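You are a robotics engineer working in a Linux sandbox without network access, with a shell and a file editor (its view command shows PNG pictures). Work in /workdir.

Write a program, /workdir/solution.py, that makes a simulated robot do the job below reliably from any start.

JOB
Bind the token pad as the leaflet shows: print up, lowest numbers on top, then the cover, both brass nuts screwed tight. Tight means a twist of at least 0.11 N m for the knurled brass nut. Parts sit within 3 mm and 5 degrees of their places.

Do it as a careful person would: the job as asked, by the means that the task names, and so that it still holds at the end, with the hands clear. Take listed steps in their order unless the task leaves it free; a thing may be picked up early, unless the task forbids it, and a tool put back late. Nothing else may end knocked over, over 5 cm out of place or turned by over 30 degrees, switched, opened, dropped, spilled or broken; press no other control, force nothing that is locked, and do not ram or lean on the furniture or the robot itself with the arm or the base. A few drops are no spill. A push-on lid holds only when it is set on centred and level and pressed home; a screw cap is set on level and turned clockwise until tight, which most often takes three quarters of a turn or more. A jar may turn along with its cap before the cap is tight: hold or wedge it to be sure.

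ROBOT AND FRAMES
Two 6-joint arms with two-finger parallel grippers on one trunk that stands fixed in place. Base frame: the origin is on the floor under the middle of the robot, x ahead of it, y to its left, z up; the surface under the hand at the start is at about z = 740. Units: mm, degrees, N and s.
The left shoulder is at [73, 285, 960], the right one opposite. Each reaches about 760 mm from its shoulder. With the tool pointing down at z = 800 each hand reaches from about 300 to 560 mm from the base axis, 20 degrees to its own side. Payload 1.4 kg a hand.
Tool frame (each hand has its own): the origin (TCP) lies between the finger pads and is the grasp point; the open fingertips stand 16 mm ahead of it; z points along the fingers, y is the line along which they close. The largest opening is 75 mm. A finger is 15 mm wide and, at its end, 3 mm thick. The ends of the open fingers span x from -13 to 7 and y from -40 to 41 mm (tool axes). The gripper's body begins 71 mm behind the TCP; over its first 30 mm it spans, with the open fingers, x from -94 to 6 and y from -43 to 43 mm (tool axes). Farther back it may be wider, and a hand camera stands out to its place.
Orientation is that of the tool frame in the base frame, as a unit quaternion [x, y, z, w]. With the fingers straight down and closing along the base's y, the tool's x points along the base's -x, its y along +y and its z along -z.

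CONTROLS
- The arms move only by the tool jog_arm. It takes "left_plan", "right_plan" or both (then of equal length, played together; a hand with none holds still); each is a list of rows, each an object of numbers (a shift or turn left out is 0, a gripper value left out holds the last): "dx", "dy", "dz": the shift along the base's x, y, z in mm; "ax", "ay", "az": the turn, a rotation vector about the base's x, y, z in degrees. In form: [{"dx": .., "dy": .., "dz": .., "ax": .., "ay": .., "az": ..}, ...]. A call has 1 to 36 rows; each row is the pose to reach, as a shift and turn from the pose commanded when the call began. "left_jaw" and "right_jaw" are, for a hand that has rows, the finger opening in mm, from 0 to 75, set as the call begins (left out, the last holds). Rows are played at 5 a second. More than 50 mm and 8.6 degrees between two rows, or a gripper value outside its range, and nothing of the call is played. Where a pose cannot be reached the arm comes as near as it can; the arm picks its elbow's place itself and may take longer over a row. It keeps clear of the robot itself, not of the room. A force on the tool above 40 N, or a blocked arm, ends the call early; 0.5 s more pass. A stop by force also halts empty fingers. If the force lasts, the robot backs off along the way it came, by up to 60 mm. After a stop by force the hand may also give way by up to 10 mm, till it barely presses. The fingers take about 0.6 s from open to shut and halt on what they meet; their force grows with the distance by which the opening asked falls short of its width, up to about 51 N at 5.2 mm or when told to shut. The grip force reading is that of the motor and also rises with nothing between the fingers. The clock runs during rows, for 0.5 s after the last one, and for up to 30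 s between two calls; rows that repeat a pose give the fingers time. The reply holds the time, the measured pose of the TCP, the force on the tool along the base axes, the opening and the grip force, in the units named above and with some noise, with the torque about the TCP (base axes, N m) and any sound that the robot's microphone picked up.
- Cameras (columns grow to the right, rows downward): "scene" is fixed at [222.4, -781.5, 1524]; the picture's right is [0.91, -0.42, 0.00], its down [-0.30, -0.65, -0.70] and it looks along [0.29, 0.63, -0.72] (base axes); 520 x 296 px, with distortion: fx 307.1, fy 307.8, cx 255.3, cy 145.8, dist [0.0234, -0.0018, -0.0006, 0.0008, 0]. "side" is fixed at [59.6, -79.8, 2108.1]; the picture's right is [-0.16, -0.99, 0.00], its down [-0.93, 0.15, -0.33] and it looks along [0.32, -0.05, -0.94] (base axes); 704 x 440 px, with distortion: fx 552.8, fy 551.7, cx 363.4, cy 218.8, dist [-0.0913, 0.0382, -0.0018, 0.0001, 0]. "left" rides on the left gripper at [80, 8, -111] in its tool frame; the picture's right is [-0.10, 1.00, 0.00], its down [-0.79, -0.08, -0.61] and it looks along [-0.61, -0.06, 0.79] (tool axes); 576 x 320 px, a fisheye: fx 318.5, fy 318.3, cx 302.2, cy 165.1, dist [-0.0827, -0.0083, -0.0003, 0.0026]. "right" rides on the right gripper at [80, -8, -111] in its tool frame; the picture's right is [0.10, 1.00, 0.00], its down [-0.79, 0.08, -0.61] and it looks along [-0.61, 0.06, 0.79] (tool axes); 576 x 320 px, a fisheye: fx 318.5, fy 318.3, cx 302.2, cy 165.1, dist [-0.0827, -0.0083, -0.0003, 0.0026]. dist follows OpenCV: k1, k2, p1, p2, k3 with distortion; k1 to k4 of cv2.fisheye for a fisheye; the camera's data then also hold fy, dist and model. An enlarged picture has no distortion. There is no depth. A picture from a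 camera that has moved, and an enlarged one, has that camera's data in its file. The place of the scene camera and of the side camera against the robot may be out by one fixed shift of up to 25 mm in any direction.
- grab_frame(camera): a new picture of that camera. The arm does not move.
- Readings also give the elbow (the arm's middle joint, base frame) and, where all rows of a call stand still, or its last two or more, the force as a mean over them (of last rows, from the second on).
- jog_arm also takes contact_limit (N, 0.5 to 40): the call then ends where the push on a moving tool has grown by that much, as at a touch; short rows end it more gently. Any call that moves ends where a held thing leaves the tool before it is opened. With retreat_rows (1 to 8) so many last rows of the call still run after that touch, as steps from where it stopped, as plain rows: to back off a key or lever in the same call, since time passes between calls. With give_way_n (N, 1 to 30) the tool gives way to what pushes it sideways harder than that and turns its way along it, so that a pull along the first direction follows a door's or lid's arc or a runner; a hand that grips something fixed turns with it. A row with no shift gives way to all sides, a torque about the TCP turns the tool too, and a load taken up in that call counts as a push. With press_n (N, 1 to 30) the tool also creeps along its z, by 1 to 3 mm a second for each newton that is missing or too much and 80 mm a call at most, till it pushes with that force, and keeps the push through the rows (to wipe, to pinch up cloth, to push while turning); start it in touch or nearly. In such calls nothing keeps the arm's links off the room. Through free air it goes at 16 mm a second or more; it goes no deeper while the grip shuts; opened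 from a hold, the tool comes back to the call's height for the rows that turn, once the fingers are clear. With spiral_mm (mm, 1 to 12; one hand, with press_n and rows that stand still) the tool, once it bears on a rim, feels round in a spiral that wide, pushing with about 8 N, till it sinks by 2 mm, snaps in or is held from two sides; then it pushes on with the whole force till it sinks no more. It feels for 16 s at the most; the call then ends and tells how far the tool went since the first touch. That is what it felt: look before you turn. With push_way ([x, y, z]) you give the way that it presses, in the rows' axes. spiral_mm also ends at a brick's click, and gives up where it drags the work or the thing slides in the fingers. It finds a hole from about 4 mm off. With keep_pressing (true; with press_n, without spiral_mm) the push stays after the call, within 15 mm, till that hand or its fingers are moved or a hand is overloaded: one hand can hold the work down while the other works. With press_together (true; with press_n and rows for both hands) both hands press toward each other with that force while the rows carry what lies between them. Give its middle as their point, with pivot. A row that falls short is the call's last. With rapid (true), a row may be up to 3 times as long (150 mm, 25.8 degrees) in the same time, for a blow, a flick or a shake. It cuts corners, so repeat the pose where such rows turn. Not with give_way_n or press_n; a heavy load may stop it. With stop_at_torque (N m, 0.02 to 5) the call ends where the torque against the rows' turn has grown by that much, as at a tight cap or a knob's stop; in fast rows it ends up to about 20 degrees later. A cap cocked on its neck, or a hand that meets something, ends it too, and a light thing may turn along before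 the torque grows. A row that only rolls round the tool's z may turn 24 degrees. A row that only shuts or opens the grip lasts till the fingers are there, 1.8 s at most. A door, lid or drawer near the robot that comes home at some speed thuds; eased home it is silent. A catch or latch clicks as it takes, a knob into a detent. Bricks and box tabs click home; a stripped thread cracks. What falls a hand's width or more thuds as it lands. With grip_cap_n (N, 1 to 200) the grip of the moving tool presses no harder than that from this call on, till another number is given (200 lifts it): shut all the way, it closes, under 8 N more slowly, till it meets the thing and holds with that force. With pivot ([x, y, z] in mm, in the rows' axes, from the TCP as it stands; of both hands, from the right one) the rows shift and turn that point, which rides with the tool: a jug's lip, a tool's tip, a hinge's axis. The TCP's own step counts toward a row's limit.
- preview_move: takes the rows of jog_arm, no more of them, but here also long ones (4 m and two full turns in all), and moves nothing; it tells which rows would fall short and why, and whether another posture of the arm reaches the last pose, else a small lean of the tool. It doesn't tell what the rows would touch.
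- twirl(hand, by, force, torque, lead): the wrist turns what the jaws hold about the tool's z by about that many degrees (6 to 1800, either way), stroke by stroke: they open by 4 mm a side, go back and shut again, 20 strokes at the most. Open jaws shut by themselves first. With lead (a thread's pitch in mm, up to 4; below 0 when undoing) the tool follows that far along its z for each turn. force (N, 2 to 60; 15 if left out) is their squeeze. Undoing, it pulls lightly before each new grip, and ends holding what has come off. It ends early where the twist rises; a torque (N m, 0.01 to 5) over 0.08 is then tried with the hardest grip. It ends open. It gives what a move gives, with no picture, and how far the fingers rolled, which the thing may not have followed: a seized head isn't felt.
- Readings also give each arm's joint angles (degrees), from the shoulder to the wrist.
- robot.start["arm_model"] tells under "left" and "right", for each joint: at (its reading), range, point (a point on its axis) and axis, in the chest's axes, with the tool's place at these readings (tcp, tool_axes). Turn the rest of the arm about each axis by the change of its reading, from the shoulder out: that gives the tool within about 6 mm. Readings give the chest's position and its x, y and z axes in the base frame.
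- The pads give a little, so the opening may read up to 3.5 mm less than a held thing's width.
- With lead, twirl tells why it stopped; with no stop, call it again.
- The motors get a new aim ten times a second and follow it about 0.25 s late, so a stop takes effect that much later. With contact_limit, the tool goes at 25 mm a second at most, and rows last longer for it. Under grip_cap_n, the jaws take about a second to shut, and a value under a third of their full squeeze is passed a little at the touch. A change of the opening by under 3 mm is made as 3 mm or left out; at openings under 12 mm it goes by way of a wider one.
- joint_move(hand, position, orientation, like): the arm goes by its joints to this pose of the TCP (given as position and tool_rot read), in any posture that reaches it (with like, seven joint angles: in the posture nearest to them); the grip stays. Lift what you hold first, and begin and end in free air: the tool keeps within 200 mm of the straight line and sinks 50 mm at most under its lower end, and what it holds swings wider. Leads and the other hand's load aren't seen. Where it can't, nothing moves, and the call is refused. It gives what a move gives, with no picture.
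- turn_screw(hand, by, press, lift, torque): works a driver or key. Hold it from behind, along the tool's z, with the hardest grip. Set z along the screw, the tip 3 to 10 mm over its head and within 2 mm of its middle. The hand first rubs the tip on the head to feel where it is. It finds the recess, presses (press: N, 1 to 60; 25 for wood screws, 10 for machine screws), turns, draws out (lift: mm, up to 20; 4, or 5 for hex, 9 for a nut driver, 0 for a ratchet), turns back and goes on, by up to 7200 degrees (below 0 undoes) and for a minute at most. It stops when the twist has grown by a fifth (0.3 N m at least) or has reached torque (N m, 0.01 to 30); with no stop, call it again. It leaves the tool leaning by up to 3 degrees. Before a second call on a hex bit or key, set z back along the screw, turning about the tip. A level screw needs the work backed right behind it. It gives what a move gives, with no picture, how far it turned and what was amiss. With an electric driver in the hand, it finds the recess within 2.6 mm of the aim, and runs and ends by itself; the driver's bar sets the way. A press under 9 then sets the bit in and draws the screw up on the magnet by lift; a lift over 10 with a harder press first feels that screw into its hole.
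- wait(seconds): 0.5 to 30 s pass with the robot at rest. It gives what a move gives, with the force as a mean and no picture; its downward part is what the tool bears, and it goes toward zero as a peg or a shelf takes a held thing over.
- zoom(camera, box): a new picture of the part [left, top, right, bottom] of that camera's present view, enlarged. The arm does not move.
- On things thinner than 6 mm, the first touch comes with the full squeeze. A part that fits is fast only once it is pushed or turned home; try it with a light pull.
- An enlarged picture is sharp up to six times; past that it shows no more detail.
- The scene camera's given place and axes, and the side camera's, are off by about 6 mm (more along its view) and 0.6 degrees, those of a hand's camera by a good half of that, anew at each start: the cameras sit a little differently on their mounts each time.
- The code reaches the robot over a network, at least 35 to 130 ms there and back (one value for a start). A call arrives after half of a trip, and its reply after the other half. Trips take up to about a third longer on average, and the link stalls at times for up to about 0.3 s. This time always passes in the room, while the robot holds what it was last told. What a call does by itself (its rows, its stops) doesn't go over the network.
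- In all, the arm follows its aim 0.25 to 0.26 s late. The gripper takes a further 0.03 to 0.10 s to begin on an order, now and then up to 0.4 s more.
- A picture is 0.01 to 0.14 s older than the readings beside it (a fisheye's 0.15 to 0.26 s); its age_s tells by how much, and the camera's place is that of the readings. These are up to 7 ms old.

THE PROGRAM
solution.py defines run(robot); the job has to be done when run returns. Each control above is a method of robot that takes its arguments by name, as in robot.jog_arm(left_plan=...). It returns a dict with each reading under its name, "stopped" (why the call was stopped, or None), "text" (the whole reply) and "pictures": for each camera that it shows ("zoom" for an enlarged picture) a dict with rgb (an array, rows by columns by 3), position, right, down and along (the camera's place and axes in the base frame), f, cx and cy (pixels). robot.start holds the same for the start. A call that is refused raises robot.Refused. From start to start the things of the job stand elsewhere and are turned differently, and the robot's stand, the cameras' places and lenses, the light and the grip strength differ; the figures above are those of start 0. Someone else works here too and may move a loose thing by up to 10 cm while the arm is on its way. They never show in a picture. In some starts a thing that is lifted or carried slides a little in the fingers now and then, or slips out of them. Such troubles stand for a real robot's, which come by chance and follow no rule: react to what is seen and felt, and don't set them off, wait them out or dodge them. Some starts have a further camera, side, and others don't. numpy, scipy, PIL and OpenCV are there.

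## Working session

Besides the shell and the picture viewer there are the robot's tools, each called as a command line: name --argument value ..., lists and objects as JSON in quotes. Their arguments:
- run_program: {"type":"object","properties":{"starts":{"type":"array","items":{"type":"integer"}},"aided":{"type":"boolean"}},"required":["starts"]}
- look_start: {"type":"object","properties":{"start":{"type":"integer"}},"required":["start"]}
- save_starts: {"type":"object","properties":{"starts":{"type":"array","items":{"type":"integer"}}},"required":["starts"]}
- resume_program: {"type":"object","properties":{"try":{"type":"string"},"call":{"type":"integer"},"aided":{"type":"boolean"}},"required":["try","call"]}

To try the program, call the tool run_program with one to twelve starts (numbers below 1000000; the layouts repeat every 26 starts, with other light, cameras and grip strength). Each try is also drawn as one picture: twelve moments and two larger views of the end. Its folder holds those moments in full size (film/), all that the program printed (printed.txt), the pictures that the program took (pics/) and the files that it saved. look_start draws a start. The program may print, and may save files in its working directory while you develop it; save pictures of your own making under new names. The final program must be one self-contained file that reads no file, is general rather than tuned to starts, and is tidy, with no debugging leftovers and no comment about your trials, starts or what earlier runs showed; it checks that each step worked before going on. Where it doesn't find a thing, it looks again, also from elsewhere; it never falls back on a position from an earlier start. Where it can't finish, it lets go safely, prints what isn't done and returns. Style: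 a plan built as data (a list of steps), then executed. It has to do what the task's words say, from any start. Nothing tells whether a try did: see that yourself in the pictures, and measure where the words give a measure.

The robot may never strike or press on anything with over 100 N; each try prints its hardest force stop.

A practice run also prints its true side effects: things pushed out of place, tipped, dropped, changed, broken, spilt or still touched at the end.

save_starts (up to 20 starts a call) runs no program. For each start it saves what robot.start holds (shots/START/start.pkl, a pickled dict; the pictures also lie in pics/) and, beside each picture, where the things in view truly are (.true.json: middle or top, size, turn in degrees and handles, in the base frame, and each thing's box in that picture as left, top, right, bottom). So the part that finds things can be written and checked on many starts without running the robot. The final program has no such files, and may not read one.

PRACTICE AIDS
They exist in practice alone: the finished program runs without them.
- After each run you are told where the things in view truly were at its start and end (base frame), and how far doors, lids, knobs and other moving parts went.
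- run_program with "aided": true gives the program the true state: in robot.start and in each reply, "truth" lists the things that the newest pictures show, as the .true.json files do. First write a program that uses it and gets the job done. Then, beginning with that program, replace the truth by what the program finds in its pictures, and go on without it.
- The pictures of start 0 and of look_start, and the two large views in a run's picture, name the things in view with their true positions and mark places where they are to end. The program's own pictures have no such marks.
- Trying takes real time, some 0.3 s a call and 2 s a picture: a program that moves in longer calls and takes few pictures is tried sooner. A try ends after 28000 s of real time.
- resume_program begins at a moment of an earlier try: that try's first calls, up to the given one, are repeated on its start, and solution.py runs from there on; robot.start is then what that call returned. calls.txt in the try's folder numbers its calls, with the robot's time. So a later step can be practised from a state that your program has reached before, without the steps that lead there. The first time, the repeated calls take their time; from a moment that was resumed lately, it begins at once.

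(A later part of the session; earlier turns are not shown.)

View /workdir/dev/t.png

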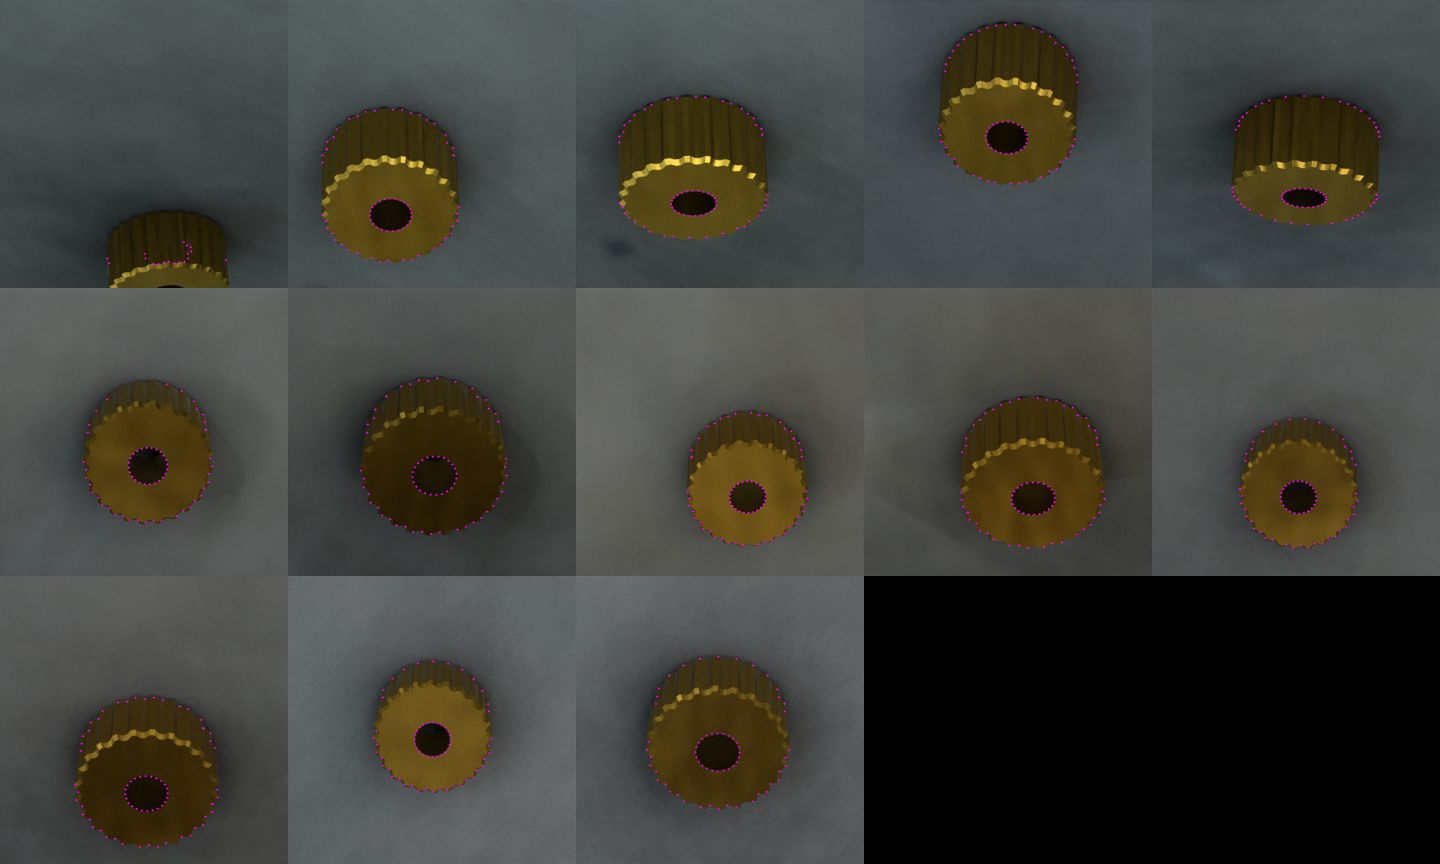

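```bash
cd /workdir && ls . src dev runs && cat mk.sh && cat src/a_geom.py src/b_cam.py
```

```text
.:
dev
mk.sh
pics
runs
shots
solution.py
src
start0

dev:
col.py
common.py
draw.py
e1.py
e2.py
e3.py
e4.py
e5.py
e6.py
e7.py
err.pkl
harness.py
kin0.py
m1.png
m2.png
m3.png
m4.png
m5.png
meas.py
mont.py
ov.py
t.png
t_cal.py
t_err.py
t_fit.py
t_kin.py
t_post0.py
t_reach.py
t_round.py
t_tip.py
tile.py
v.py
v2.py
x_common.py

runs:
003_start0
004_start0
005_start0
006_start0
006_start6
006_start9
007_start0
007_start6
007_start9
008_start0
008_start7
009_start0
009_start17
009_start7
010_start0
010_start3
010_start6
011_start6
012_start3
012_start6

src:
a_geom.py
b_cam.py
c_vision.py
d_robot.py
e_bench.py
x_motion.py
#!/bin/sh
cat src/[a-w]_*.py "$@" dev/harness.py > solution.py
python3 -m pyflakes solution.py 2>/dev/null | grep -v -E "LOG|imported but|redefinition"; python3 -c "import ast;ast.parse(open('solution.py').read())"
import copy
import itertools

import cv2
import numpy as np
from scipy.spatial import ConvexHull, cKDTree
from scipy.spatial.transform import Rotation

UP = np.array([0.0, 0.0, 1.0])
HANDS = ("left", "right")


# ---------------------------------------------------------------- geometry

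def turn(axis, degrees):
    """Rotation matrix about an axis."""
    axis = np.asarray(axis, float)
    return Rotation.from_rotvec(axis / np.linalg.norm(axis) * np.radians(degrees)).as_matrix()


def rotvec(rot):
    return np.degrees(Rotation.from_matrix(rot).as_rotvec())


def from_rotvec(degrees):
    return Rotation.from_rotvec(np.radians(degrees)).as_matrix()


def pose(position=(0, 0, 0), rot=None):
    out = np.eye(4)
    out[:3, 3] = position
    if rot is not None:
        out[:3, :3] = rot
    return out


def flat_pose(x, y, z, yaw):
    return pose((x, y, z), turn(UP, yaw))


def inverse(frame):
    return pose(-frame[:3, :3].T @ frame[:3, 3], frame[:3, :3].T)


def apply(frame, points):
    """Points moved by a pose, or by each of a stack of poses."""
    origin = frame[:3, 3] if frame.ndim == 2 else frame[..., None, :3, 3]
    return np.asarray(points, float) @ frame[..., :3, :3].swapaxes(-1, -2) + origin


def shifted(frame, shift):
    out = frame.copy()
    out[..., :3, 3] += shift
    return out


def yaw_of(frame):
    return np.degrees(np.arctan2(frame[1, 0], frame[0, 0]))


def tilt_of(frame):
    return np.degrees(np.arccos(np.clip(frame[2, 2], -1, 1)))


def wrap(degrees):
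    return (degrees + 180) % 360 - 180


def unit(vector):
    return vector / (np.linalg.norm(vector, axis=-1, keepdims=True) + 1e-12)


def heading(degrees):
    return np.array([np.cos(np.radians(degrees)), np.sin(np.radians(degrees)), 0.0])


def between(start, end, share):
    """The pose that share of the way from one pose to another."""
    rot = from_rotvec(share * rotvec(end[:3, :3] @ start[:3, :3].T)) @ start[:3, :3]
    return pose(start[:3, 3] + share * (end[:3, 3] - start[:3, 3]), rot)


def difference(frame, other):
    """Shift and turn from the other pose to this one."""
    return np.concatenate([frame[:3, 3] - other[:3, 3], rotvec(frame[:3, :3] @ other[:3, :3].T)])


def distance(frame, other):
    return np.linalg.norm(frame[..., :3, 3] - other[..., :3, 3], axis=-1)


def pointing(position, yaw, pitch=0.0):
    """A tool pose with level jaws, the fingers leaning from straight down toward the heading yaw."""
    rot = np.column_stack([-heading(yaw), heading(yaw + 90), -UP])
    return pose(position, rot @ turn((0, 1, 0), -pitch))


def levelled(frame, height):
    return flat_pose(*frame[:2, 3], height, yaw_of(frame))


def ring(count):
    angles = np.arange(count) * 2 * np.pi / count
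    return np.column_stack([np.cos(angles), np.sin(angles), np.zeros(count)])


def outside(hulls, points):
    """About how far each point lies outside the nearest of some convex bodies."""
    planes = [ConvexHull(hull).equations for hull in hulls]
    return np.min([(points @ faces[:, :3].T + faces[:, 3]).max(-1) for faces in planes], 0)


# -------------------------------------------------------------- kinematics

class Kinematics:
    """Closed-form model of one arm. A posture is (azimuth, upper arm's pitch, forearm's pitch,
    wrist's pitch, side swing, roll) in degrees, with the pitches counted from straight up."""

    def __init__(self, model, chest):
        points, axes = np.array(model["point"]) + chest, np.array(model["axis"])
        wrist = points[5] + axes[5] * ((points[6] - points[5]) @ axes[5])
        self.base = np.array([*points[0, :2], points[1, 2]])
        self.shoulder = np.linalg.norm(points[1] - self.base)
        self.upper = np.linalg.norm(points[3] - points[1])
        self.fore = np.linalg.norm(points[4] - points[3])
        self.link = np.linalg.norm(wrist - points[4])
        self.wrist = np.array(model["tool_axes"]) @ (wrist - chest - model["tcp"])

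    def joints(self, posture):
        """Shoulder, elbow, forearm's end and wrist."""
        out = heading(posture[0])
        points = [self.base + self.shoulder * out]
        for length, pitch in zip((self.upper, self.fore, self.link), np.radians(posture[1:4])):
            points.append(points[-1] + length * (np.sin(pitch) * out + np.cos(pitch) * UP))
        return np.array(points)

    def forward(self, posture):
        rot = Rotation.from_euler("ZYX", [posture[0], posture[3], posture[4]], degrees=True).as_matrix()
        rot = rot @ turn(UP, posture[5])
        return pose(self.joints(posture)[-1] - rot @ self.wrist, rot)

    def solve(self, frames):
        """Postures for a stack of tool poses; out of reach, the elbow comes out bent backward."""
        rot = frames[..., :3, :3]
        wrist = frames[..., :3, 3] + rot @ self.wrist - self.base
        azimuth = np.arctan2(wrist[..., 1], wrist[..., 0])
        c, s = np.cos(azimuth)[..., None], np.sin(azimuth)[..., None]
        outward, sideways = c * rot[..., 0, :] + s * rot[..., 1, :], c * rot[..., 1, :] - s * rot[..., 0, :]
        pitch = np.arctan2(outward[..., 2], rot[..., 2, 2]) % (2 * np.pi)
        swing = -np.arcsin(np.clip(sideways[..., 2], -1, 1))
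        roll = np.arctan2(sideways[..., 0], sideways[..., 1])
        r = np.hypot(wrist[..., 0], wrist[..., 1]) - self.shoulder - self.link * np.sin(pitch)
        h = wrist[..., 2] - self.link * np.cos(pitch)
        cosine = (r * r + h * h - self.upper ** 2 - self.fore ** 2) / (2 * self.upper * self.fore)
        bend = np.arccos(np.clip(cosine, -1, 1))
        upper = np.arctan2(r, h) - np.arctan2(self.fore * np.sin(bend), self.upper + self.fore * np.cos(bend))
        bend = bend - 3.5 * np.maximum(cosine - 1, 0)
        return np.degrees(np.stack([azimuth, upper, upper + bend, pitch, swing, roll], -1))

    @staticmethod
    def margin(posture):
        """How many degrees a posture keeps from its limits."""
        azimuth, upper, fore, pitch, swing, roll = np.moveaxis(posture, -1, 0)
        return np.min([(fore - upper - 12) / 2, 135 - fore + upper, 100 - abs(azimuth), upper + 35,
                       84 - abs(pitch - fore - 13.75), 70 - abs(swing), 112 - abs(roll)], axis=0)


# ----------------------------------------------------------------- cameras

class View:
    """One picture with its camera."""

    def __init__(self, picture):
        self.rgb = np.asarray(picture["rgb"], np.float32)[..., :3]
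        axes = np.column_stack([picture["right"], picture["down"], picture["along"]])
        self.pose = pose(picture["position"], Rotation.from_matrix(axes).as_matrix())
        self.focal = np.array([picture["f"], picture.get("fy", picture["f"])], float)
        self.centre = np.array([picture["cx"], picture["cy"]], float)
        self.model, self.dist = picture.get("model"), picture.get("dist")

    def project(self, points):
        """Pixels of base-frame points; far outside the picture for those that it can't show."""
        local = (np.asarray(points, float) - self.pose[:3, 3]) @ self.pose[:3, :3]
        flat = local[..., :2] / np.maximum(local[..., 2:], 1e-3)
        r2 = (flat ** 2).sum(-1, keepdims=True)
        if self.model == "fisheye":
            angle = np.arctan(np.sqrt(r2))
            bent = angle * (1 + sum(k * angle ** (2 * i + 2) for i, k in enumerate(self.dist)))
            flat = np.where(r2 < 4, flat * bent / np.sqrt(r2 + 1e-12), 99)
        elif self.model == "radial":
            k1, k2, p1, p2, k3 = self.dist
            x, y = flat[..., :1], flat[..., 1:]
            bent = flat * (1 + k1 * r2 + k2 * r2 ** 2 + k3 * r2 ** 3) + np.concatenate(
                [2 * p1 * x * y + p2 * (r2 + 2 * x * x), p1 * (r2 + 2 * y * y) + 2 * p2 * x * y], -1)
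            flat = np.where(r2 < 2, bent, 99)
        return np.clip(flat * self.focal + self.centre, -2e4, 2e4)

    def ray(self, pixel):
        """The direction in which a pixel of an enlarged picture looks."""
        return unit(self.pose[:3, :3] @ np.append((pixel - self.centre) / self.focal, 1))

    def shows(self, pixels, border=0):
        height, width = self.rgb.shape[:2]
        return ((pixels >= border) & (pixels <= [width - 1 - border, height - 1 - border])).all(-1)


def sample(image, pixels):
    """Bilinear values of an image at a 2-D array of pixels."""
    return cv2.remap(image, pixels.astype(np.float32), None, cv2.INTER_LINEAR, borderMode=cv2.BORDER_REPLICATE)
```

```bash
cd /workdir && cat src/c_vision.py
```

```text
# ------------------------------------------------------------------- parts

TABLE = 740.0
LENGTH, WIDTH = 150.0, 54.0
HOLES = np.array([[-52.0, 17.0, 0.0], [52.0, 17.0, 0.0]])
HOLE_RADIUS, POST_RADIUS, POST_TOP = 3.67, 3.0, 55.0
NUT_RADIUS, NUT_HEIGHT, NUT_BORE = 11.0, 11.0, 3.2
NUT_PROFILE = ((10.2, 0), (10.85, 0.7), (10.85, 10.3), (10.2, 11))
POST_PROFILE = ((1.9, 0), (3.15, 2), (3.15, 7))
HALF_TURN = flat_pose(0, 0, 0, 180)
THICKNESS = {"board": 3.0, "blue": 10.0, "green": 10.0, "yellow": 10.0, "pink": 10.0, "cover": 3.0}

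# hue (middle, half width), least saturation and least value, against the table's grey
COLOURS = {"board": (29, 9, 0.27, 0.30), "blue": (213, 16, 0.20, 0.45), "green": (126, 24, 0.14, 0.45),
           "yellow": (48, 9, 0.35, 0.45), "pink": (334, 16, 0.20, 0.45), "cover": (2, 11, 0.38, 0.30),
           "brass": (42, 12, 0.42, 0.12)}


def gripper_hulls(width):
    """Corner points, in the tool frame, of both fingers and of the gripper's body."""
    hulls = []
    for side in (-1, 1):
        inner = side * width / 2
        hulls.append([(x, inner + side * y, z) for x, y, z in (
            (8, 0, 17), (-10, 0, 17), (8, 5, 17), (-10, 5, 17), (8, 14, -20), (-45, 0, -20),
            (8, 0, -71), (-96, 0, -62), (8, 34, -62), (-96, 34, -62))])
    hulls.append([(x, y, z) for x in (-96, 8) for y in (-60, 60) for z in (-64, -100)])
    return [np.array(hull, float) for hull in hulls]


def silhouette(view, points):
    """The mask of a convex body with these corner points."""
    mask = np.zeros(view.rgb.shape[:2], np.uint8)
    pixels = view.project(points)
    pixels = pixels[(abs(pixels) < 1.5e4).all(1)]
    if len(pixels):
        cv2.fillConvexPoly(mask, cv2.convexHull(pixels.round().astype(np.int32)), 1)
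    return mask > 0


def read_colours(view, cast, hulls):
    """Gives the view its colours against the table's grey, and a mask of what these bodies leave free."""
    view.free = np.ones(view.rgb.shape[:2], np.uint8)
    for hull in hulls:
        dense = hull[:, None] + (hull - hull[:, None]) * np.linspace(0, 1, 5)[:, None, None, None]
        view.free[silhouette(view, dense.reshape(-1, 3))] = 0
    view.smooth = cv2.GaussianBlur(view.rgb, (0, 0), 0.7)
    pixels = view.project(table_grid((470, -60), (260, 480), 4.0, TABLE))
    seen = view.shows(pixels) & (sample(view.free, pixels) > 0)
    colours = sample(view.smooth, pixels)[seen] if seen.sum() > 200 else view.smooth[::4, ::4].reshape(-1, 3)
    if cast is None:
        light = colours[colours.mean(1) >= np.percentile(colours.mean(1), 40)]
        cast = np.median(light / light.mean(1, keepdims=True), 0)
    colours = colours / cast
    grey = colours[np.ptp(colours, axis=1) < 0.16 * colours.max(1)]
    level = np.percentile((grey if len(grey) > 50 else colours).mean(1), 65)
    view.cast = cast
    view.hsv = cv2.cvtColor((view.smooth / (cast * max(level, 20))).astype(np.float32), cv2.COLOR_RGB2HSV)
    return view


def table_grid(middle, half, step, height):
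    """Points of a level grid; rows go along x and columns along y."""
    xs, ys = (m + np.arange(-int(h / step), int(h / step) + 1) * step for m, h in zip(middle, half))
    return np.stack(np.meshgrid(xs, ys, [height], indexing="ij"), -1)[:, :, 0]


def coloured(hsv, name):
    hue, spread, saturation, value = COLOURS[name]
    return (abs(wrap(hsv[..., 0] - hue)) < spread) & (hsv[..., 1] > saturation) & (hsv[..., 2] > value)


def filled(mask):
    """The mask with its print, labels and holes filled in."""
    out = cv2.morphologyEx(mask.astype(np.uint8), cv2.MORPH_OPEN, np.ones((2, 2), np.uint8), anchor=(0, 0))
    out = (cv2.dilate(out, np.ones((5, 5), np.uint8)) > 0) & mask
    out = cv2.morphologyEx(out.astype(np.uint8), cv2.MORPH_CLOSE, np.ones((3, 3), np.uint8))
    cv2.drawContours(out, cv2.findContours(out, cv2.RETR_EXTERNAL, cv2.CHAIN_APPROX_SIMPLE)[0], -1, 1, -1)
    return out.astype(np.float32)


def slab_mask(view, name):
    return filled(coloured(view.hsv, name))


def slab_outline(thickness, eye, silhouette):
    """Points on a slab's edges with their outward directions and the number of their edge."""
    points, outward, edge = [], [], []
    for number, (out, reach, half) in enumerate((((1, 0, 0), LENGTH, WIDTH), ((-1, 0, 0), LENGTH, WIDTH),
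                                                 ((0, 1, 0), WIDTH, LENGTH), ((0, -1, 0), WIDTH, LENGTH))):
        out = np.array(out, float)
        along = np.linspace(2.5 - half / 2, half / 2 - 2.5, 24 if half == WIDTH else 44)
        drop = thickness if silhouette and eye @ out > reach / 2 else 0.0
        points.append(out * reach / 2 + along[:, None] * np.cross(UP, out) - drop * UP)
        outward.append(np.tile(out, (len(along), 1)))
        edge.append(np.full(len(along), number))
    return np.vstack(points), np.vstack(outward), np.concatenate(edge)


def hole_outline():
    return (np.vstack([hole + HOLE_RADIUS * ring(16) for hole in HOLES]), np.tile(-ring(16), (2, 1)),
            np.repeat([4, 5], 16))


def image_normals(view, frame, points, outward, along=None):
    """Where edge points show, and the picture's directions across their edges."""
    along = np.cross(UP, outward) if along is None else along
    pixels = view.project(apply(frame, points))
    tangent = unit(view.project(apply(frame, points + 0.2 * along)) - pixels)
    normals = tangent[:, ::-1] * [1, -1]
    sign = np.sign(((view.project(apply(frame, points + 0.2 * outward)) - pixels) * normals).sum(1))
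    return pixels, normals * sign[:, None]


def in_the_open(view, pixels, normals):
    probes = pixels[:, None] + normals[:, None] * np.array([-4, 0, 4])[:, None]
    return (view.shows(probes) & (sample(view.free, probes) > 0)).all(1)


def mask_edges(view, mask, pixels, normals, reach, least=0.6):
    """How far along the normals the mask ends."""
    steps = np.arange(-reach - 4, reach + 5)
    profile = sample(mask, pixels[:, None] + normals[:, None] * steps[:, None])
    total = np.cumsum(profile, 1)
    drop = (2 * total[:, 4:-4] - total[:, :-8] - total[:, 8:]) / 4
    best = (drop - 0.25 * abs(steps[4:-4]) / reach).argmax(1)
    offsets = steps[4:-4][best] + 0.5
    found = drop[np.arange(len(best)), best] > least
    return offsets, found & in_the_open(view, pixels + normals * offsets[:, None], normals)


def colour_edges(view, pixels, normals, reach=3.5):
    """How far along the normals the colour has half left that of the inside."""
    steps = np.arange(-reach - 1, reach + 0.1, 0.5)
    profile = sample(view.smooth, pixels[:, None] + normals[:, None] * steps[:, None])
    change = np.linalg.norm(profile - profile[:, :3].mean(1, keepdims=True), axis=2)
    half = change.max(1) / 2
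    after = np.maximum((change > half[:, None]).argmax(1), 1)
    rows = np.arange(len(after))
    low, high = change[rows, after - 1], change[rows, after]
    offsets = steps[after - 1] + 0.5 * (half - low) / np.maximum(high - low, 1e-3)
    return offsets, (half > 6) & (abs(offsets) < reach - 1) & in_the_open(view, pixels, normals)


def adjust(view, frame, points, normals, targets, prior, leeway, tolerance):
    """Moves a frame till its edge points show on their targets; leeway is the prior's spread."""
    for _ in range(4):
        world = apply(frame, points)
        pixels = view.project(world)
        errors = ((pixels - targets) * normals).sum(1)
        slopes = np.stack([((view.project(world + 0.01 * axis) - pixels) * normals).sum(1) / 0.01
                           for axis in np.eye(3)], 1)
        jacobian = np.hstack([slopes, np.radians(np.cross(world - frame[:3, 3], slopes))])
        weights = 1 / (1 + (errors / tolerance) ** 2) ** 2 / (2 * tolerance) ** 2
        away = difference(frame, prior)
        information = jacobian.T @ (jacobian * weights[:, None]) + np.diag(1 / leeway ** 2)
        step = -np.linalg.solve(information, jacobian.T @ (weights * errors) + away / leeway ** 2)
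        frame = pose(frame[:3, 3] + step[:3], from_rotvec(step[3:]) @ frame[:3, :3])
    return frame, errors, np.linalg.inv(information)


class Fit:
    """A slab's frame (the middle of its top, y toward the holes) and how well the picture bears it out."""

    def __init__(self, frame, support, covariance):
        self.frame, self.support, self.covariance = frame, support, covariance
        spread = np.sqrt(np.diag(covariance))
        self.good = bool(support[:4].sum() > 1.5 and spread[:3].max() < 2.0 and spread[3:].max() < 1.5)


def fit_slab(view, name, guess, leeway=(40, 40, 15, 6, 6, 20), reach=24, holes=True):
    leeway, frame = np.array(leeway, float), guess
    mask = slab_mask(view, name)
    for span in [r for r in (48, 24, 24, 12, 8, 4) if r <= reach]:
        eye = apply(inverse(frame), view.pose[:3, 3])
        points, outward, _ = slab_outline(THICKNESS[name], eye, True)
        pixels, normals = image_normals(view, frame, points, outward)
        offsets, found = mask_edges(view, mask, pixels, normals, span)
        targets = pixels + normals * offsets[:, None]
        frame = adjust(view, frame, points[found], normals[found], targets[found], guess, leeway,
                       max(span / 2, 1.5))[0]
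    for tolerance in (2.0, 1.0, 0.6):
        outline = slab_outline(THICKNESS[name], frame[:3, 3], False)
        if holes and name != "board":
            outline = [np.concatenate(pair) for pair in zip(outline, hole_outline())]
        points, outward, edge = outline
        pixels, normals = image_normals(view, frame, points, outward)
        offsets, found = colour_edges(view, pixels, normals)
        found &= sample(mask, (pixels - 4 * normals)[None])[0] > 0.5
        targets = pixels + normals * offsets[:, None]
        frame, errors, covariance = adjust(view, frame, points[found], normals[found], targets[found], guess,
                                           leeway, tolerance)
    support = np.bincount(edge[found][abs(errors) < 0.8], minlength=6) / np.maximum(np.bincount(edge, minlength=6), 1)
    return Fit(frame, support, covariance)


def search_slab(view, name, height, middle=(480, -50), half=(370, 640), step=4.0):
    """The level places that explain a slab's colour, best first, each with the share of the slab that shows."""
    grid = table_grid(middle, half, step, height)
    pixels = view.project(grid)
    seen = view.shows(pixels) & (sample(view.free, pixels) > 0)
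    hsv = sample(view.hsv, pixels.round())
    own = (sample(slab_mask(view, name), pixels) > 0.5) & seen
    if own.sum() * step ** 2 < 1500:
        return []
    bare = seen & ~own & (hsv[..., 2] > 0.6) & (hsv[..., 2] < 1.35)
    paper = seen & ~own & (hsv[..., 2] > 1.35) & (hsv[..., 1] < 0.22)
    inside, around = own.astype(np.float32) - bare, 0.7 * (own | paper).astype(np.float32)
    span = np.arange(-int(95 / step), int(95 / step) + 1) * step
    yaws, scores = np.arange(0, 180, 5), []
    for yaw in yaws:
        along, across = (abs(span[:, None] * d[0] + span * d[1]) for d in (heading(yaw), heading(yaw + 90)))
        beyond = np.maximum(along - LENGTH / 2, across - WIDTH / 2)
        body = np.clip(0.5 - beyond / step, 0, 1).astype(np.float32)
        band = ((beyond > 5) & (beyond < 16)).astype(np.float32)
        scores.append((cv2.filter2D(inside, -1, body, borderType=cv2.BORDER_CONSTANT)
                       - cv2.filter2D(around, -1, band, borderType=cv2.BORDER_CONSTANT)) / body.sum())
    best, score, places = np.argmax(scores, 0), np.max(scores, 0), []
    while len(places) < 3 and score.max() > 0.3:
        peak = np.unravel_index(score.argmax(), score.shape)
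        places.append((flat_pose(*grid[peak], yaws[best[peak]]), float(score[peak])))
        score[np.linalg.norm(grid - grid[peak], axis=2) < 90] = 0
    return places


def nut_points(frame, border=0.0):
    return apply(frame, np.vstack([(NUT_RADIUS + border) * ring(24) - drop * UP for drop in (0, NUT_HEIGHT)]))


def search_nuts(view):
    """The frames (middle of the top) of brass blobs that have a nut's shape and stand on the table."""
    mask = filled(coloured(view.hsv, "brass") & (view.free > 0)).astype(np.uint8)
    count, labels, stats, centres = cv2.connectedComponentsWithStats(mask)
    nuts = []
    for label in range(1, count):
        ray = view.ray(centres[label])
        if stats[label, cv2.CC_STAT_AREA] < 30 or ray[2] > -0.15:
            continue
        middle = view.pose[:3, 3] + ray * (TABLE + NUT_HEIGHT / 2 - view.pose[2, 3]) / ray[2]
        frame = pose(middle + NUT_HEIGHT / 2 * UP)
        blob, body = labels == label, silhouette(view, nut_points(frame))
        around = view.hsv[silhouette(view, nut_points(frame, 9)) & ~silhouette(view, nut_points(frame, 3))]
        if (blob & body).sum() > 0.55 * (blob | body).sum() and 200 < middle[0] < 790 and abs(middle[1]) < 680:
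            if np.mean((around[:, 1] < 0.3) & (around[:, 2] < 1.45)) > 0.55:
                nuts.append(frame)
    return nuts


def brassiness(view):
    hue, saturation = view.hsv[..., 0], view.hsv[..., 1]
    return np.clip((saturation - 0.48) / 0.28, 0, 1) * np.clip((24 - abs(hue - 40)) / 8, 0, 1)


def revolved(profile):
    """Points of a round body, from the radii and depths of its rings."""
    return np.vstack([radius * ring(48) - depth * UP for radius, depth in profile])


def round_outline(view, frame, profile, shafted):
    """The body's outermost points for all directions of the picture, but for those toward its shaft."""
    points, normals = revolved(profile), ring(48)[:, :2]
    if shafted:
        top, below = view.project(apply(frame, [[0, 0, 0], [0, 0, -10]]))
        normals = normals[normals @ unit(below - top) < 0.1]
    pixels = view.project(apply(frame, points))
    outermost = (pixels @ normals.T).argmax(0)
    return points[outermost], pixels[outermost], normals


def fit_round(view, guess, profile, leeway, shafted=False):
    """The frame (middle of the top) of a brass post's head or of a nut, or None where it doesn't show."""
    brass, leeway = brassiness(view), np.array(leeway, float)
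    middle, beside = view.project([guess[:3, 3], guess[:3, 3] + view.pose[:3, 0]])
    scale = np.linalg.norm(beside - middle)
    centred = copy.copy(view)
    centred.centre = view.centre - middle + np.array(brass.shape[::-1]) // 2
    body = silhouette(centred, apply(guess, revolved(profile)))
    band = silhouette(centred, apply(guess, revolved([(r + 2.5, d + 2 * e) for r, d in profile for e in (-1, 1)])))
    if shafted:
        band &= ~silhouette(centred, apply(guess, revolved([(POST_RADIUS + 0.7, 3), (POST_RADIUS + 0.7, 50)])))
    band &= ~body
    pattern = (body / max(body.sum(), 1) - band / max(band.sum(), 1)).astype(np.float32)
    score = cv2.filter2D(brass, -1, pattern, borderType=cv2.BORDER_CONSTANT)
    if score.max() < 0.35:
        return None
    peak = np.array(np.unravel_index(score.argmax(), score.shape)[::-1])
    ray = view.ray(peak)
    frame = pose(view.pose[:3, 3] + ray * (guess[2, 3] - view.pose[2, 3]) / ray[2], guess[:3, :3])
    for reach in (2.0, 1.0, 0.6, 0.4):
        points, pixels, normals = round_outline(view, frame, profile, shafted)
        offsets, found = mask_edges(view, brass, pixels, normals, int(reach * scale) + 2, 0.25)
        if not shafted and reach < 1:
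            rim = NUT_BORE * ring(24)
            at, inward = image_normals(view, frame, rim, -ring(24))
            shift, seen = colour_edges(view, at, inward, 0.8 * scale)
            points, pixels, normals = np.vstack([points, rim]), np.vstack([pixels, at]), np.vstack([normals, inward])
            offsets, found = np.append(offsets, shift), np.append(found, seen)
        targets = pixels + normals * offsets[:, None]
        frame, errors, _ = adjust(view, frame, points[found], normals[found], targets[found], guess, leeway,
                                  0.3 * reach * scale)
    debug_round(view, frame, targets[found], score.max(), found.mean(), errors / scale)
    return frame if (abs(errors) < 0.3 * scale).sum() > 0.5 * len(points) else None


def facing(view, name, frame):
    """The frame or its half turn, whichever has the holes or posts on its +y side, and how clear that is."""
    scores = []
    for side in (frame, frame @ HALF_TURN):
        if name == "board":
            points = HOLES[:, None] + np.linspace(6, POST_TOP - 5, 16)[:, None] * UP
            pixels = view.project(apply(side, points))
            hsv = sample(view.hsv, pixels.round())
            marks = coloured(hsv, "brass") & (hsv[..., 1] > 0.58)
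        else:
            pixels = view.project(apply(side, HOLES[:, None] + np.vstack([ring(6) * 1.0, ring(12) * 2.3])))
            paper = np.median(sample(view.smooth, view.project(apply(side, HOLES[:, None] + ring(24) * 6.5))), 1)
            change = np.linalg.norm(sample(view.smooth, pixels) - paper[:, None], axis=2)
            marks = change > 0.22 * np.linalg.norm(paper, axis=1)[:, None]
        seen = view.shows(pixels) & (sample(view.free, pixels) > 0)
        scores.append((marks & seen).sum() / seen.sum() if seen.sum() > 8 else 0.5)
    return (frame if scores[0] >= scores[1] else frame @ HALF_TURN), abs(scores[0] - scores[1])


def fingertip(view, tip):
    """The pixel of the fingertip that is expected at this frame's origin, or None where it isn't clear."""
    middle, ahead, beside = view.project(apply(tip, [[0, 0, 0], [0, 0, 1], [0, 1, 0]]))
    across = beside - middle
    onward = across[::-1] * [1, -1]
    onward *= np.sign(onward @ (ahead - middle))
    a, b = np.meshgrid(np.arange(-18, 18, 0.1), np.arange(-22, 14, 0.1))
    pixels = middle + a[..., None] * across + b[..., None] * onward
    value = sample(view.smooth, pixels).max(2)
    dark = (value < (np.percentile(value[:60], 15) + np.percentile(value, 65)) / 2).astype(np.uint8)
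    labels = cv2.connectedComponents(cv2.morphologyEx(dark, cv2.MORPH_OPEN, np.ones((5, 5), np.uint8)))[1]
    if not labels[0].any():
        return None
    finger = labels == np.bincount(labels[0][labels[0] > 0]).argmax()
    cap = finger & (b > b[finger].max() - 2.0)
    return pixels[cap].mean(0) if 450 < cap.sum() < 850 else None
```

```bash
cd /workdir && cat src/d_robot.py
```

```text
# ------------------------------------------------------------- calibration

class Trouble(Exception):
    """A step didn't go as planned."""


class Calibration:
    """Kalman filter over the errors of both arms' readings and the places of the slabs that they see."""

    # joint offsets, the sag of four joints, shift and tilt of the arm's foot, turn of the camera
    SPREAD = [0.7, 1.2, 1.0, 3.0, 1.5, 3.0] + [1.0, 1.0, 3.0, 1.0] + [10, 4, 3] + [0.8, 0.4] + [0.3, 0.3, 0.3]
    NOISE = np.array([1.0, 1.0, 0.6, 0.2, 0.2, 0.25])

    def __init__(self):
        size = len(self.SPREAD)
        self.slots = {hand: size * i + np.arange(size) for i, hand in enumerate(HANDS)}
        self.slots.update({name: 2 * size + 3 * i + np.arange(3) for i, name in enumerate(THICKNESS)})
        self.covariance = np.diag(np.square(self.SPREAD * 2 + [0.0] * 3 * len(THICKNESS)))
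        self.state = np.zeros(len(self.covariance))
        self.placed = set()

    def observe(self, arm, view, name, fit, level):
        """Takes in a slab seen lying level with its top at that height; one that has moved starts anew."""
        in_tool = inverse(arm.truly(view.posture)) @ fit.frame
        noise = 4 * fit.covariance + np.diag(self.NOISE ** 2)
        own, place = self.slots[arm.hand], self.slots[name]
        used = np.concatenate([own, place])

        def misfit(values):
            seen = arm.truly(view.posture, values[:-3]) @ in_tool
            return difference(seen, flat_pose(*values[-3:-1], level, values[-1]))

        for anew in ([False, True] if name in self.placed else [True]):
            state, covariance = self.state.copy(), self.covariance.copy()
            if anew:
                state[place] = *fit.frame[:2, 3], yaw_of(fit.frame)
                covariance[place] = covariance[:, place] = 0
                covariance[place, place] = 300.0 ** 2
            estimate, slopes = state, np.zeros((6, len(state)))
            for _ in range(3):
                error = misfit(estimate[used])
                slopes[:, used] = np.transpose([misfit(estimate[used] + step) - error
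                                                for step in 0.01 * np.eye(len(used))]) / 0.01
                error = error + slopes @ (state - estimate)
                weight = np.linalg.inv(slopes @ covariance @ slopes.T + noise)
                gain = covariance @ slopes.T @ weight
                estimate = state - gain @ error
            debug('cal', arm.hand, name, anew, error, round(error @ weight @ error, 1))
            if error @ weight @ error < 22:
                self.state, self.covariance = estimate, covariance - gain @ slopes @ covariance
                self.covariance = (self.covariance + self.covariance.T) / 2
                self.placed.add(name)
                return


# -------------------------------------------------------------------- arms

OPEN = 75.0
SAFE = TABLE + POST_TOP + 17
FINGERTIP = np.array([5.5, 1.65, 14.2])
CAMERA_HULL = np.array([(x, y, z) for x, z in ((98, -108), (68, -92), (0, -150), (90, -140)) for y in (-28, 28)], float)


def approach(start, end, count):
    """Rows that wait at one pose, go evenly to the other and wait there."""
    return [between(start, end, i / count) for i in range(count + 1)] + [end]


class Link:
    """The robot and its latest readings."""

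    def __init__(self, robot):
        self.robot, self.readings, self.still = robot, robot.start, False

    def call(self, control, **arguments):
        try:
            reply = getattr(self.robot, control)(**arguments)
        except self.robot.Refused as refusal:
            raise Trouble(f"{control} was refused: {refusal}") from None
        if "left_position" in reply:
            self.readings, self.still = reply, False
        return reply


class Arm:
    """One arm with its camera. Poses are true ones, as far as the calibration knows them."""

    def __init__(self, link, hand, calibration):
        start = link.robot.start
        self.link, self.hand, self.calibration = link, hand, calibration
        self.side = 1 if hand == "left" else -1
        self.kinematics = Kinematics(start["arm_model"][hand], np.array(start["chest position"]))
        self.lens = View(start["pictures"][hand])
        self.lens.pose = inverse(self.read_pose()) @ self.lens.pose
        self.mount_shift, self.cast = np.zeros(3), None
        self.load = np.zeros((0, 3))

    def reading(self, name):
        return np.array(self.link.readings[f"{self.hand}_{name}"], float)

    def read_pose(self):
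        return pose(self.reading("position"), Rotation.from_quat(self.reading("tool_rot")).as_matrix())

    def posture(self):
        return self.kinematics.solve(self.read_pose())

    def errors(self):
        return self.calibration.state[self.calibration.slots[self.hand]]

    @staticmethod
    def bends(posture, errors):
        bends = errors[:6] + np.sin(np.radians(posture)) * np.pad(errors[6:10], 1)
        bends[..., 1:4] = np.cumsum(bends[..., 1:4], -1)
        return bends

    def foot(self, errors):
        base = self.kinematics.base
        return pose(base + errors[10:13], from_rotvec([*errors[13:15], 0])) @ pose(-base)

    def truly(self, posture, errors=None):
        """Where the tool is while the motors read this posture."""
        errors = self.errors() if errors is None else errors
        tool = self.kinematics.forward(posture + self.bends(posture, errors))
        return self.foot(errors) @ tool @ pose(rot=from_rotvec(errors[15:]))

    def posture_for(self, frames):
        """What the motors read while the tool is at these poses."""
        errors = self.errors()
        true = self.kinematics.solve(inverse(self.foot(errors)) @ frames @ pose(rot=from_rotvec(-errors[15:])))
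        return true - self.bends(true - self.bends(true, errors), errors)

    def margin(self, frames):
        return self.kinematics.margin(self.posture_for(frames))

    def tool(self):
        return self.truly(self.posture())

    def azimuth(self, point):
        offset = np.asarray(point)[:2] - self.kinematics.base[:2]
        return np.degrees(np.arctan2(offset[1], offset[0]))

    def radial(self, azimuth, radius, height, pitch):
        """A tool pose in the arm's own plane; azimuths count toward the other arm."""
        yaw = -self.side * azimuth
        return pointing((self.kinematics.base + radius * heading(yaw)) * [1, 1, 0] + height * UP, yaw, pitch)

    def raised(self, frames, floor=SAFE):
        """The poses, lifted till the hand and its load are above that height."""
        points = np.vstack([*gripper_hulls(OPEN), CAMERA_HULL, self.load])
        lowest = apply(frames, points)[..., 2].min(-1)
        return shifted(frames, np.maximum(floor - lowest, 0)[..., None] * UP)

    # ---- motion

    def play(self, frames, jaw=None, **options):
        """Goes through the poses, a row each; what the tool trails its command by is made up for."""
        start = self.read_pose()
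        rows = [dict(zip(("dx", "dy", "dz", "ax", "ay", "az"),
                         difference(self.kinematics.forward(posture), start).round(3).tolist()))
                for posture in self.posture_for(np.array(frames))]
        if jaw is not None:
            options[f"{self.hand}_jaw"] = float(jaw)
        reply = self.link.call("jog_arm", **{f"{self.hand}_plan": rows}, **options)
        if "out of reach" in reply["text"]:
            debug('SHORT', [l for l in reply["text"].splitlines() if "out of reach" in l])
        if reply["stopped"]:
            debug('STOPPED', reply["stopped"])
        return reply["stopped"]

    def straight(self, target, step=15.0, **options):
        start = self.tool()
        change = difference(target, start)
        count = int(min(np.ceil(max(np.linalg.norm(change[:3]) / step, np.linalg.norm(change[3:]) / 5, 1)), 34))
        return self.play([between(start, target, (i + 1) / count) for i in range(count)] + [target], **options)

    def jaws(self, opening, **options):
        """Sets the fingers and waits for them; gives the opening that they reached."""
        self.play([self.tool()] * 6, opening, **options)
        return float(self.reading("width"))

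    def backed_off(self, target, lift):
        """A pose from which every joint comes to the target from its usual side, taking up its play."""
        return self.truly(self.posture_for(shifted(target, lift * UP)) + [2.0, 0, 0, 0, 1.8, 1.8])

    def rise(self):
        target = self.raised(self.tool(), SAFE + 4)
        if target[2, 3] > self.tool()[2, 3] + 8:
            if self.margin(target) < -3:
                target = shifted(target, -15 * heading(self.azimuth(target[:3, 3])))
            self.straight(target)

    def travel(self, target):
        """Goes by the joints to a pose, above all that stands on the table."""
        if self.margin(target) < -2:
            raise Trouble(f"the {self.hand} hand can't reach that far")
        for _ in range(4):
            self.rise()
            near = self.backed_off(target, 18)
            start, end = self.posture(), self.posture_for(near)
            path = np.array([self.truly(start + share * (end - start)) for share in np.linspace(0, 1, 161)])
            path = self.raised(path, SAFE - 4)
            rows = np.cumsum([0] + [max(np.linalg.norm(step[:3]) / 40, np.linalg.norm(step[3:]) / 7)
                                    for step in map(difference, path[1:], path)])
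            shares = np.linspace(0, 1, int(1.3 * rows[-1]) + 3)[1:]
            eased = shares - 0.3 * np.sin(2 * np.pi * shares) / (2 * np.pi)
            frames = [*path[np.searchsorted(rows, eased * rows[-1]).clip(0, 160)], *approach(near, target, 4)]
            stopped = any(self.play(frames[i:i + 36]) for i in range(0, len(frames), 36))
            miss = difference(self.tool(), target)
            if not stopped and np.linalg.norm(miss[:3]) < 12 and np.linalg.norm(miss[3:]) < 3 and miss[2] > -5:
                return
            debug('travel miss', miss)
        raise Trouble(f"the {self.hand} hand doesn't get to where it should")

    def settle(self, target, points, tolerance, tries=10):
        """Comes down to a pose again and again, till these points of the tool frame are near enough.
        The joints stick and slip, so each time they start well back and arrive from the same side."""
        swing = True
        for attempt in range(tries):
            tool = self.tool()
            aim = target if swing else shifted(tool, 0.7 * (apply(target, points) - apply(tool, points)).mean(0))
            above, aside = shifted(aim, 26 * UP), self.backed_off(aim, 26)
            frames = [between(tool, above, 0.4), between(tool, above, 0.8), above]
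            if swing:
                frames += [aside, *approach(aside, shifted(aim, 8 * UP), 3), above]
            self.play(frames + approach(above, aim, 7))
            miss = apply(self.tool(), points) - apply(target, points)
            debug('settle', swing, miss.ravel())
            allowed = tolerance * (1 + attempt / tries)
            if np.linalg.norm(miss[:, :2], axis=1).max() < allowed and abs(miss[:, 2].mean()) < 1.0 + allowed:
                return
            overshot = -miss.mean(0) @ heading(self.posture()[0] + 90)
            turned = difference(self.tool(), target)[3:]
            swing = overshot > 0.7 * allowed or abs(turned[2]) > 0.7 * allowed or np.linalg.norm(turned) > 0.9

    # ---- the camera

    def hold_still(self):
        for _ in range(4):
            if self.link.still:
                return
            before = self.read_pose()
            self.link.call("wait", seconds=0.5)
            self.link.still = distance(before, self.read_pose()) < 0.6

    def look(self, points=None, at_load=False):
        """An enlarged picture of these points, or else a wide one."""
        self.hold_still()
        tool, middle, half = self.tool(), np.zeros(2), 0.95
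        if points is not None:
            local = apply(inverse(tool @ shifted(self.lens.pose, self.mount_shift)), points)
            flat = np.clip(local[:, :2] / np.maximum(local[:, 2:], 20), -1.3, 1.3)
            middle = (flat.min(0) + flat.max(0)) / 2
            middle[1] = np.clip(middle[1], -0.52, 0.5)
            half = np.clip(abs(flat - middle).max() + 0.03, 0.1, half)
        ends = self.lens.project(apply(self.lens.pose, [[*(middle + [side * half, 0]), 1] for side in (-1, 1)]))
        height, width = self.lens.rgb.shape[:2]
        left = int(np.clip(ends[0, 0], 0, width - 50))
        right = int(np.clip(ends[1, 0], left + 48, width - 1))
        row = int(np.clip(ends[:, 1].mean(), 11, height - 12))
        view = View(self.link.call("zoom", camera=self.hand, box=[left, row - 10, right, row + 10])["pictures"]["zoom"])
        view.posture, view.in_tool = self.posture(), inverse(self.read_pose()) @ view.pose
        hulls = gripper_hulls(float(self.reading("width"))) + ([self.load] if len(self.load) and not at_load else [])
        self.cast = read_colours(self.place(view), self.cast, [apply(tool, hull) for hull in hulls]).cast
        debug_view(self, view, hulls)
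        return view

    def place(self, view):
        """Gives a view its pose by the present calibration."""
        view.pose = self.truly(view.posture) @ shifted(view.in_tool, self.mount_shift)
        return view

    def sight_fingertips(self):
        """How far the camera sits from its given place, by where the open fingertips show; None if unclear."""
        tips = np.array([(FINGERTIP + [0, self.reading("width") / 2, 0]) * [1, side, 1] for side in (-1, 1)])
        tool = self.tool()
        view = self.look(apply(tool, tips * [1, 1.7, 1]))
        pixels = [fingertip(view, tool @ pose(tip)) for tip in tips]
        if any(pixel is None for pixel in pixels):
            return None
        rays = np.array([view.ray(pixel) for pixel in pixels]) @ tool[:3, :3]
        across = np.eye(3) - rays[:, :, None] * rays[:, None]
        eye, misfit = np.linalg.lstsq(np.vstack(across), (across @ tips[:, :, None]).ravel(), rcond=None)[:2]
        debug('tips', self.hand, eye - view.in_tool[:3, 3], misfit)
        return eye - view.in_tool[:3, 3] if misfit[0] < 0.6 else None

    def calibrate_camera(self):
        shifts = []
        for azimuth, radius in itertools.product((25, 40, 10, 32), (330, 380, 290)):
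            self.travel(self.radial(azimuth, radius, 900, 0))
            shift = self.sight_fingertips()
            if shift is None:
                continue
            agreeing = [other for other in shifts if np.linalg.norm(other - shift) < 0.8]
            shifts.append(shift)
            self.mount_shift = np.mean(agreeing + [shift], 0) if agreeing else np.median(shifts, 0)
            if agreeing:
                return
        if not shifts:
            raise Trouble(f"the {self.hand} camera doesn't make out its fingertips")
```

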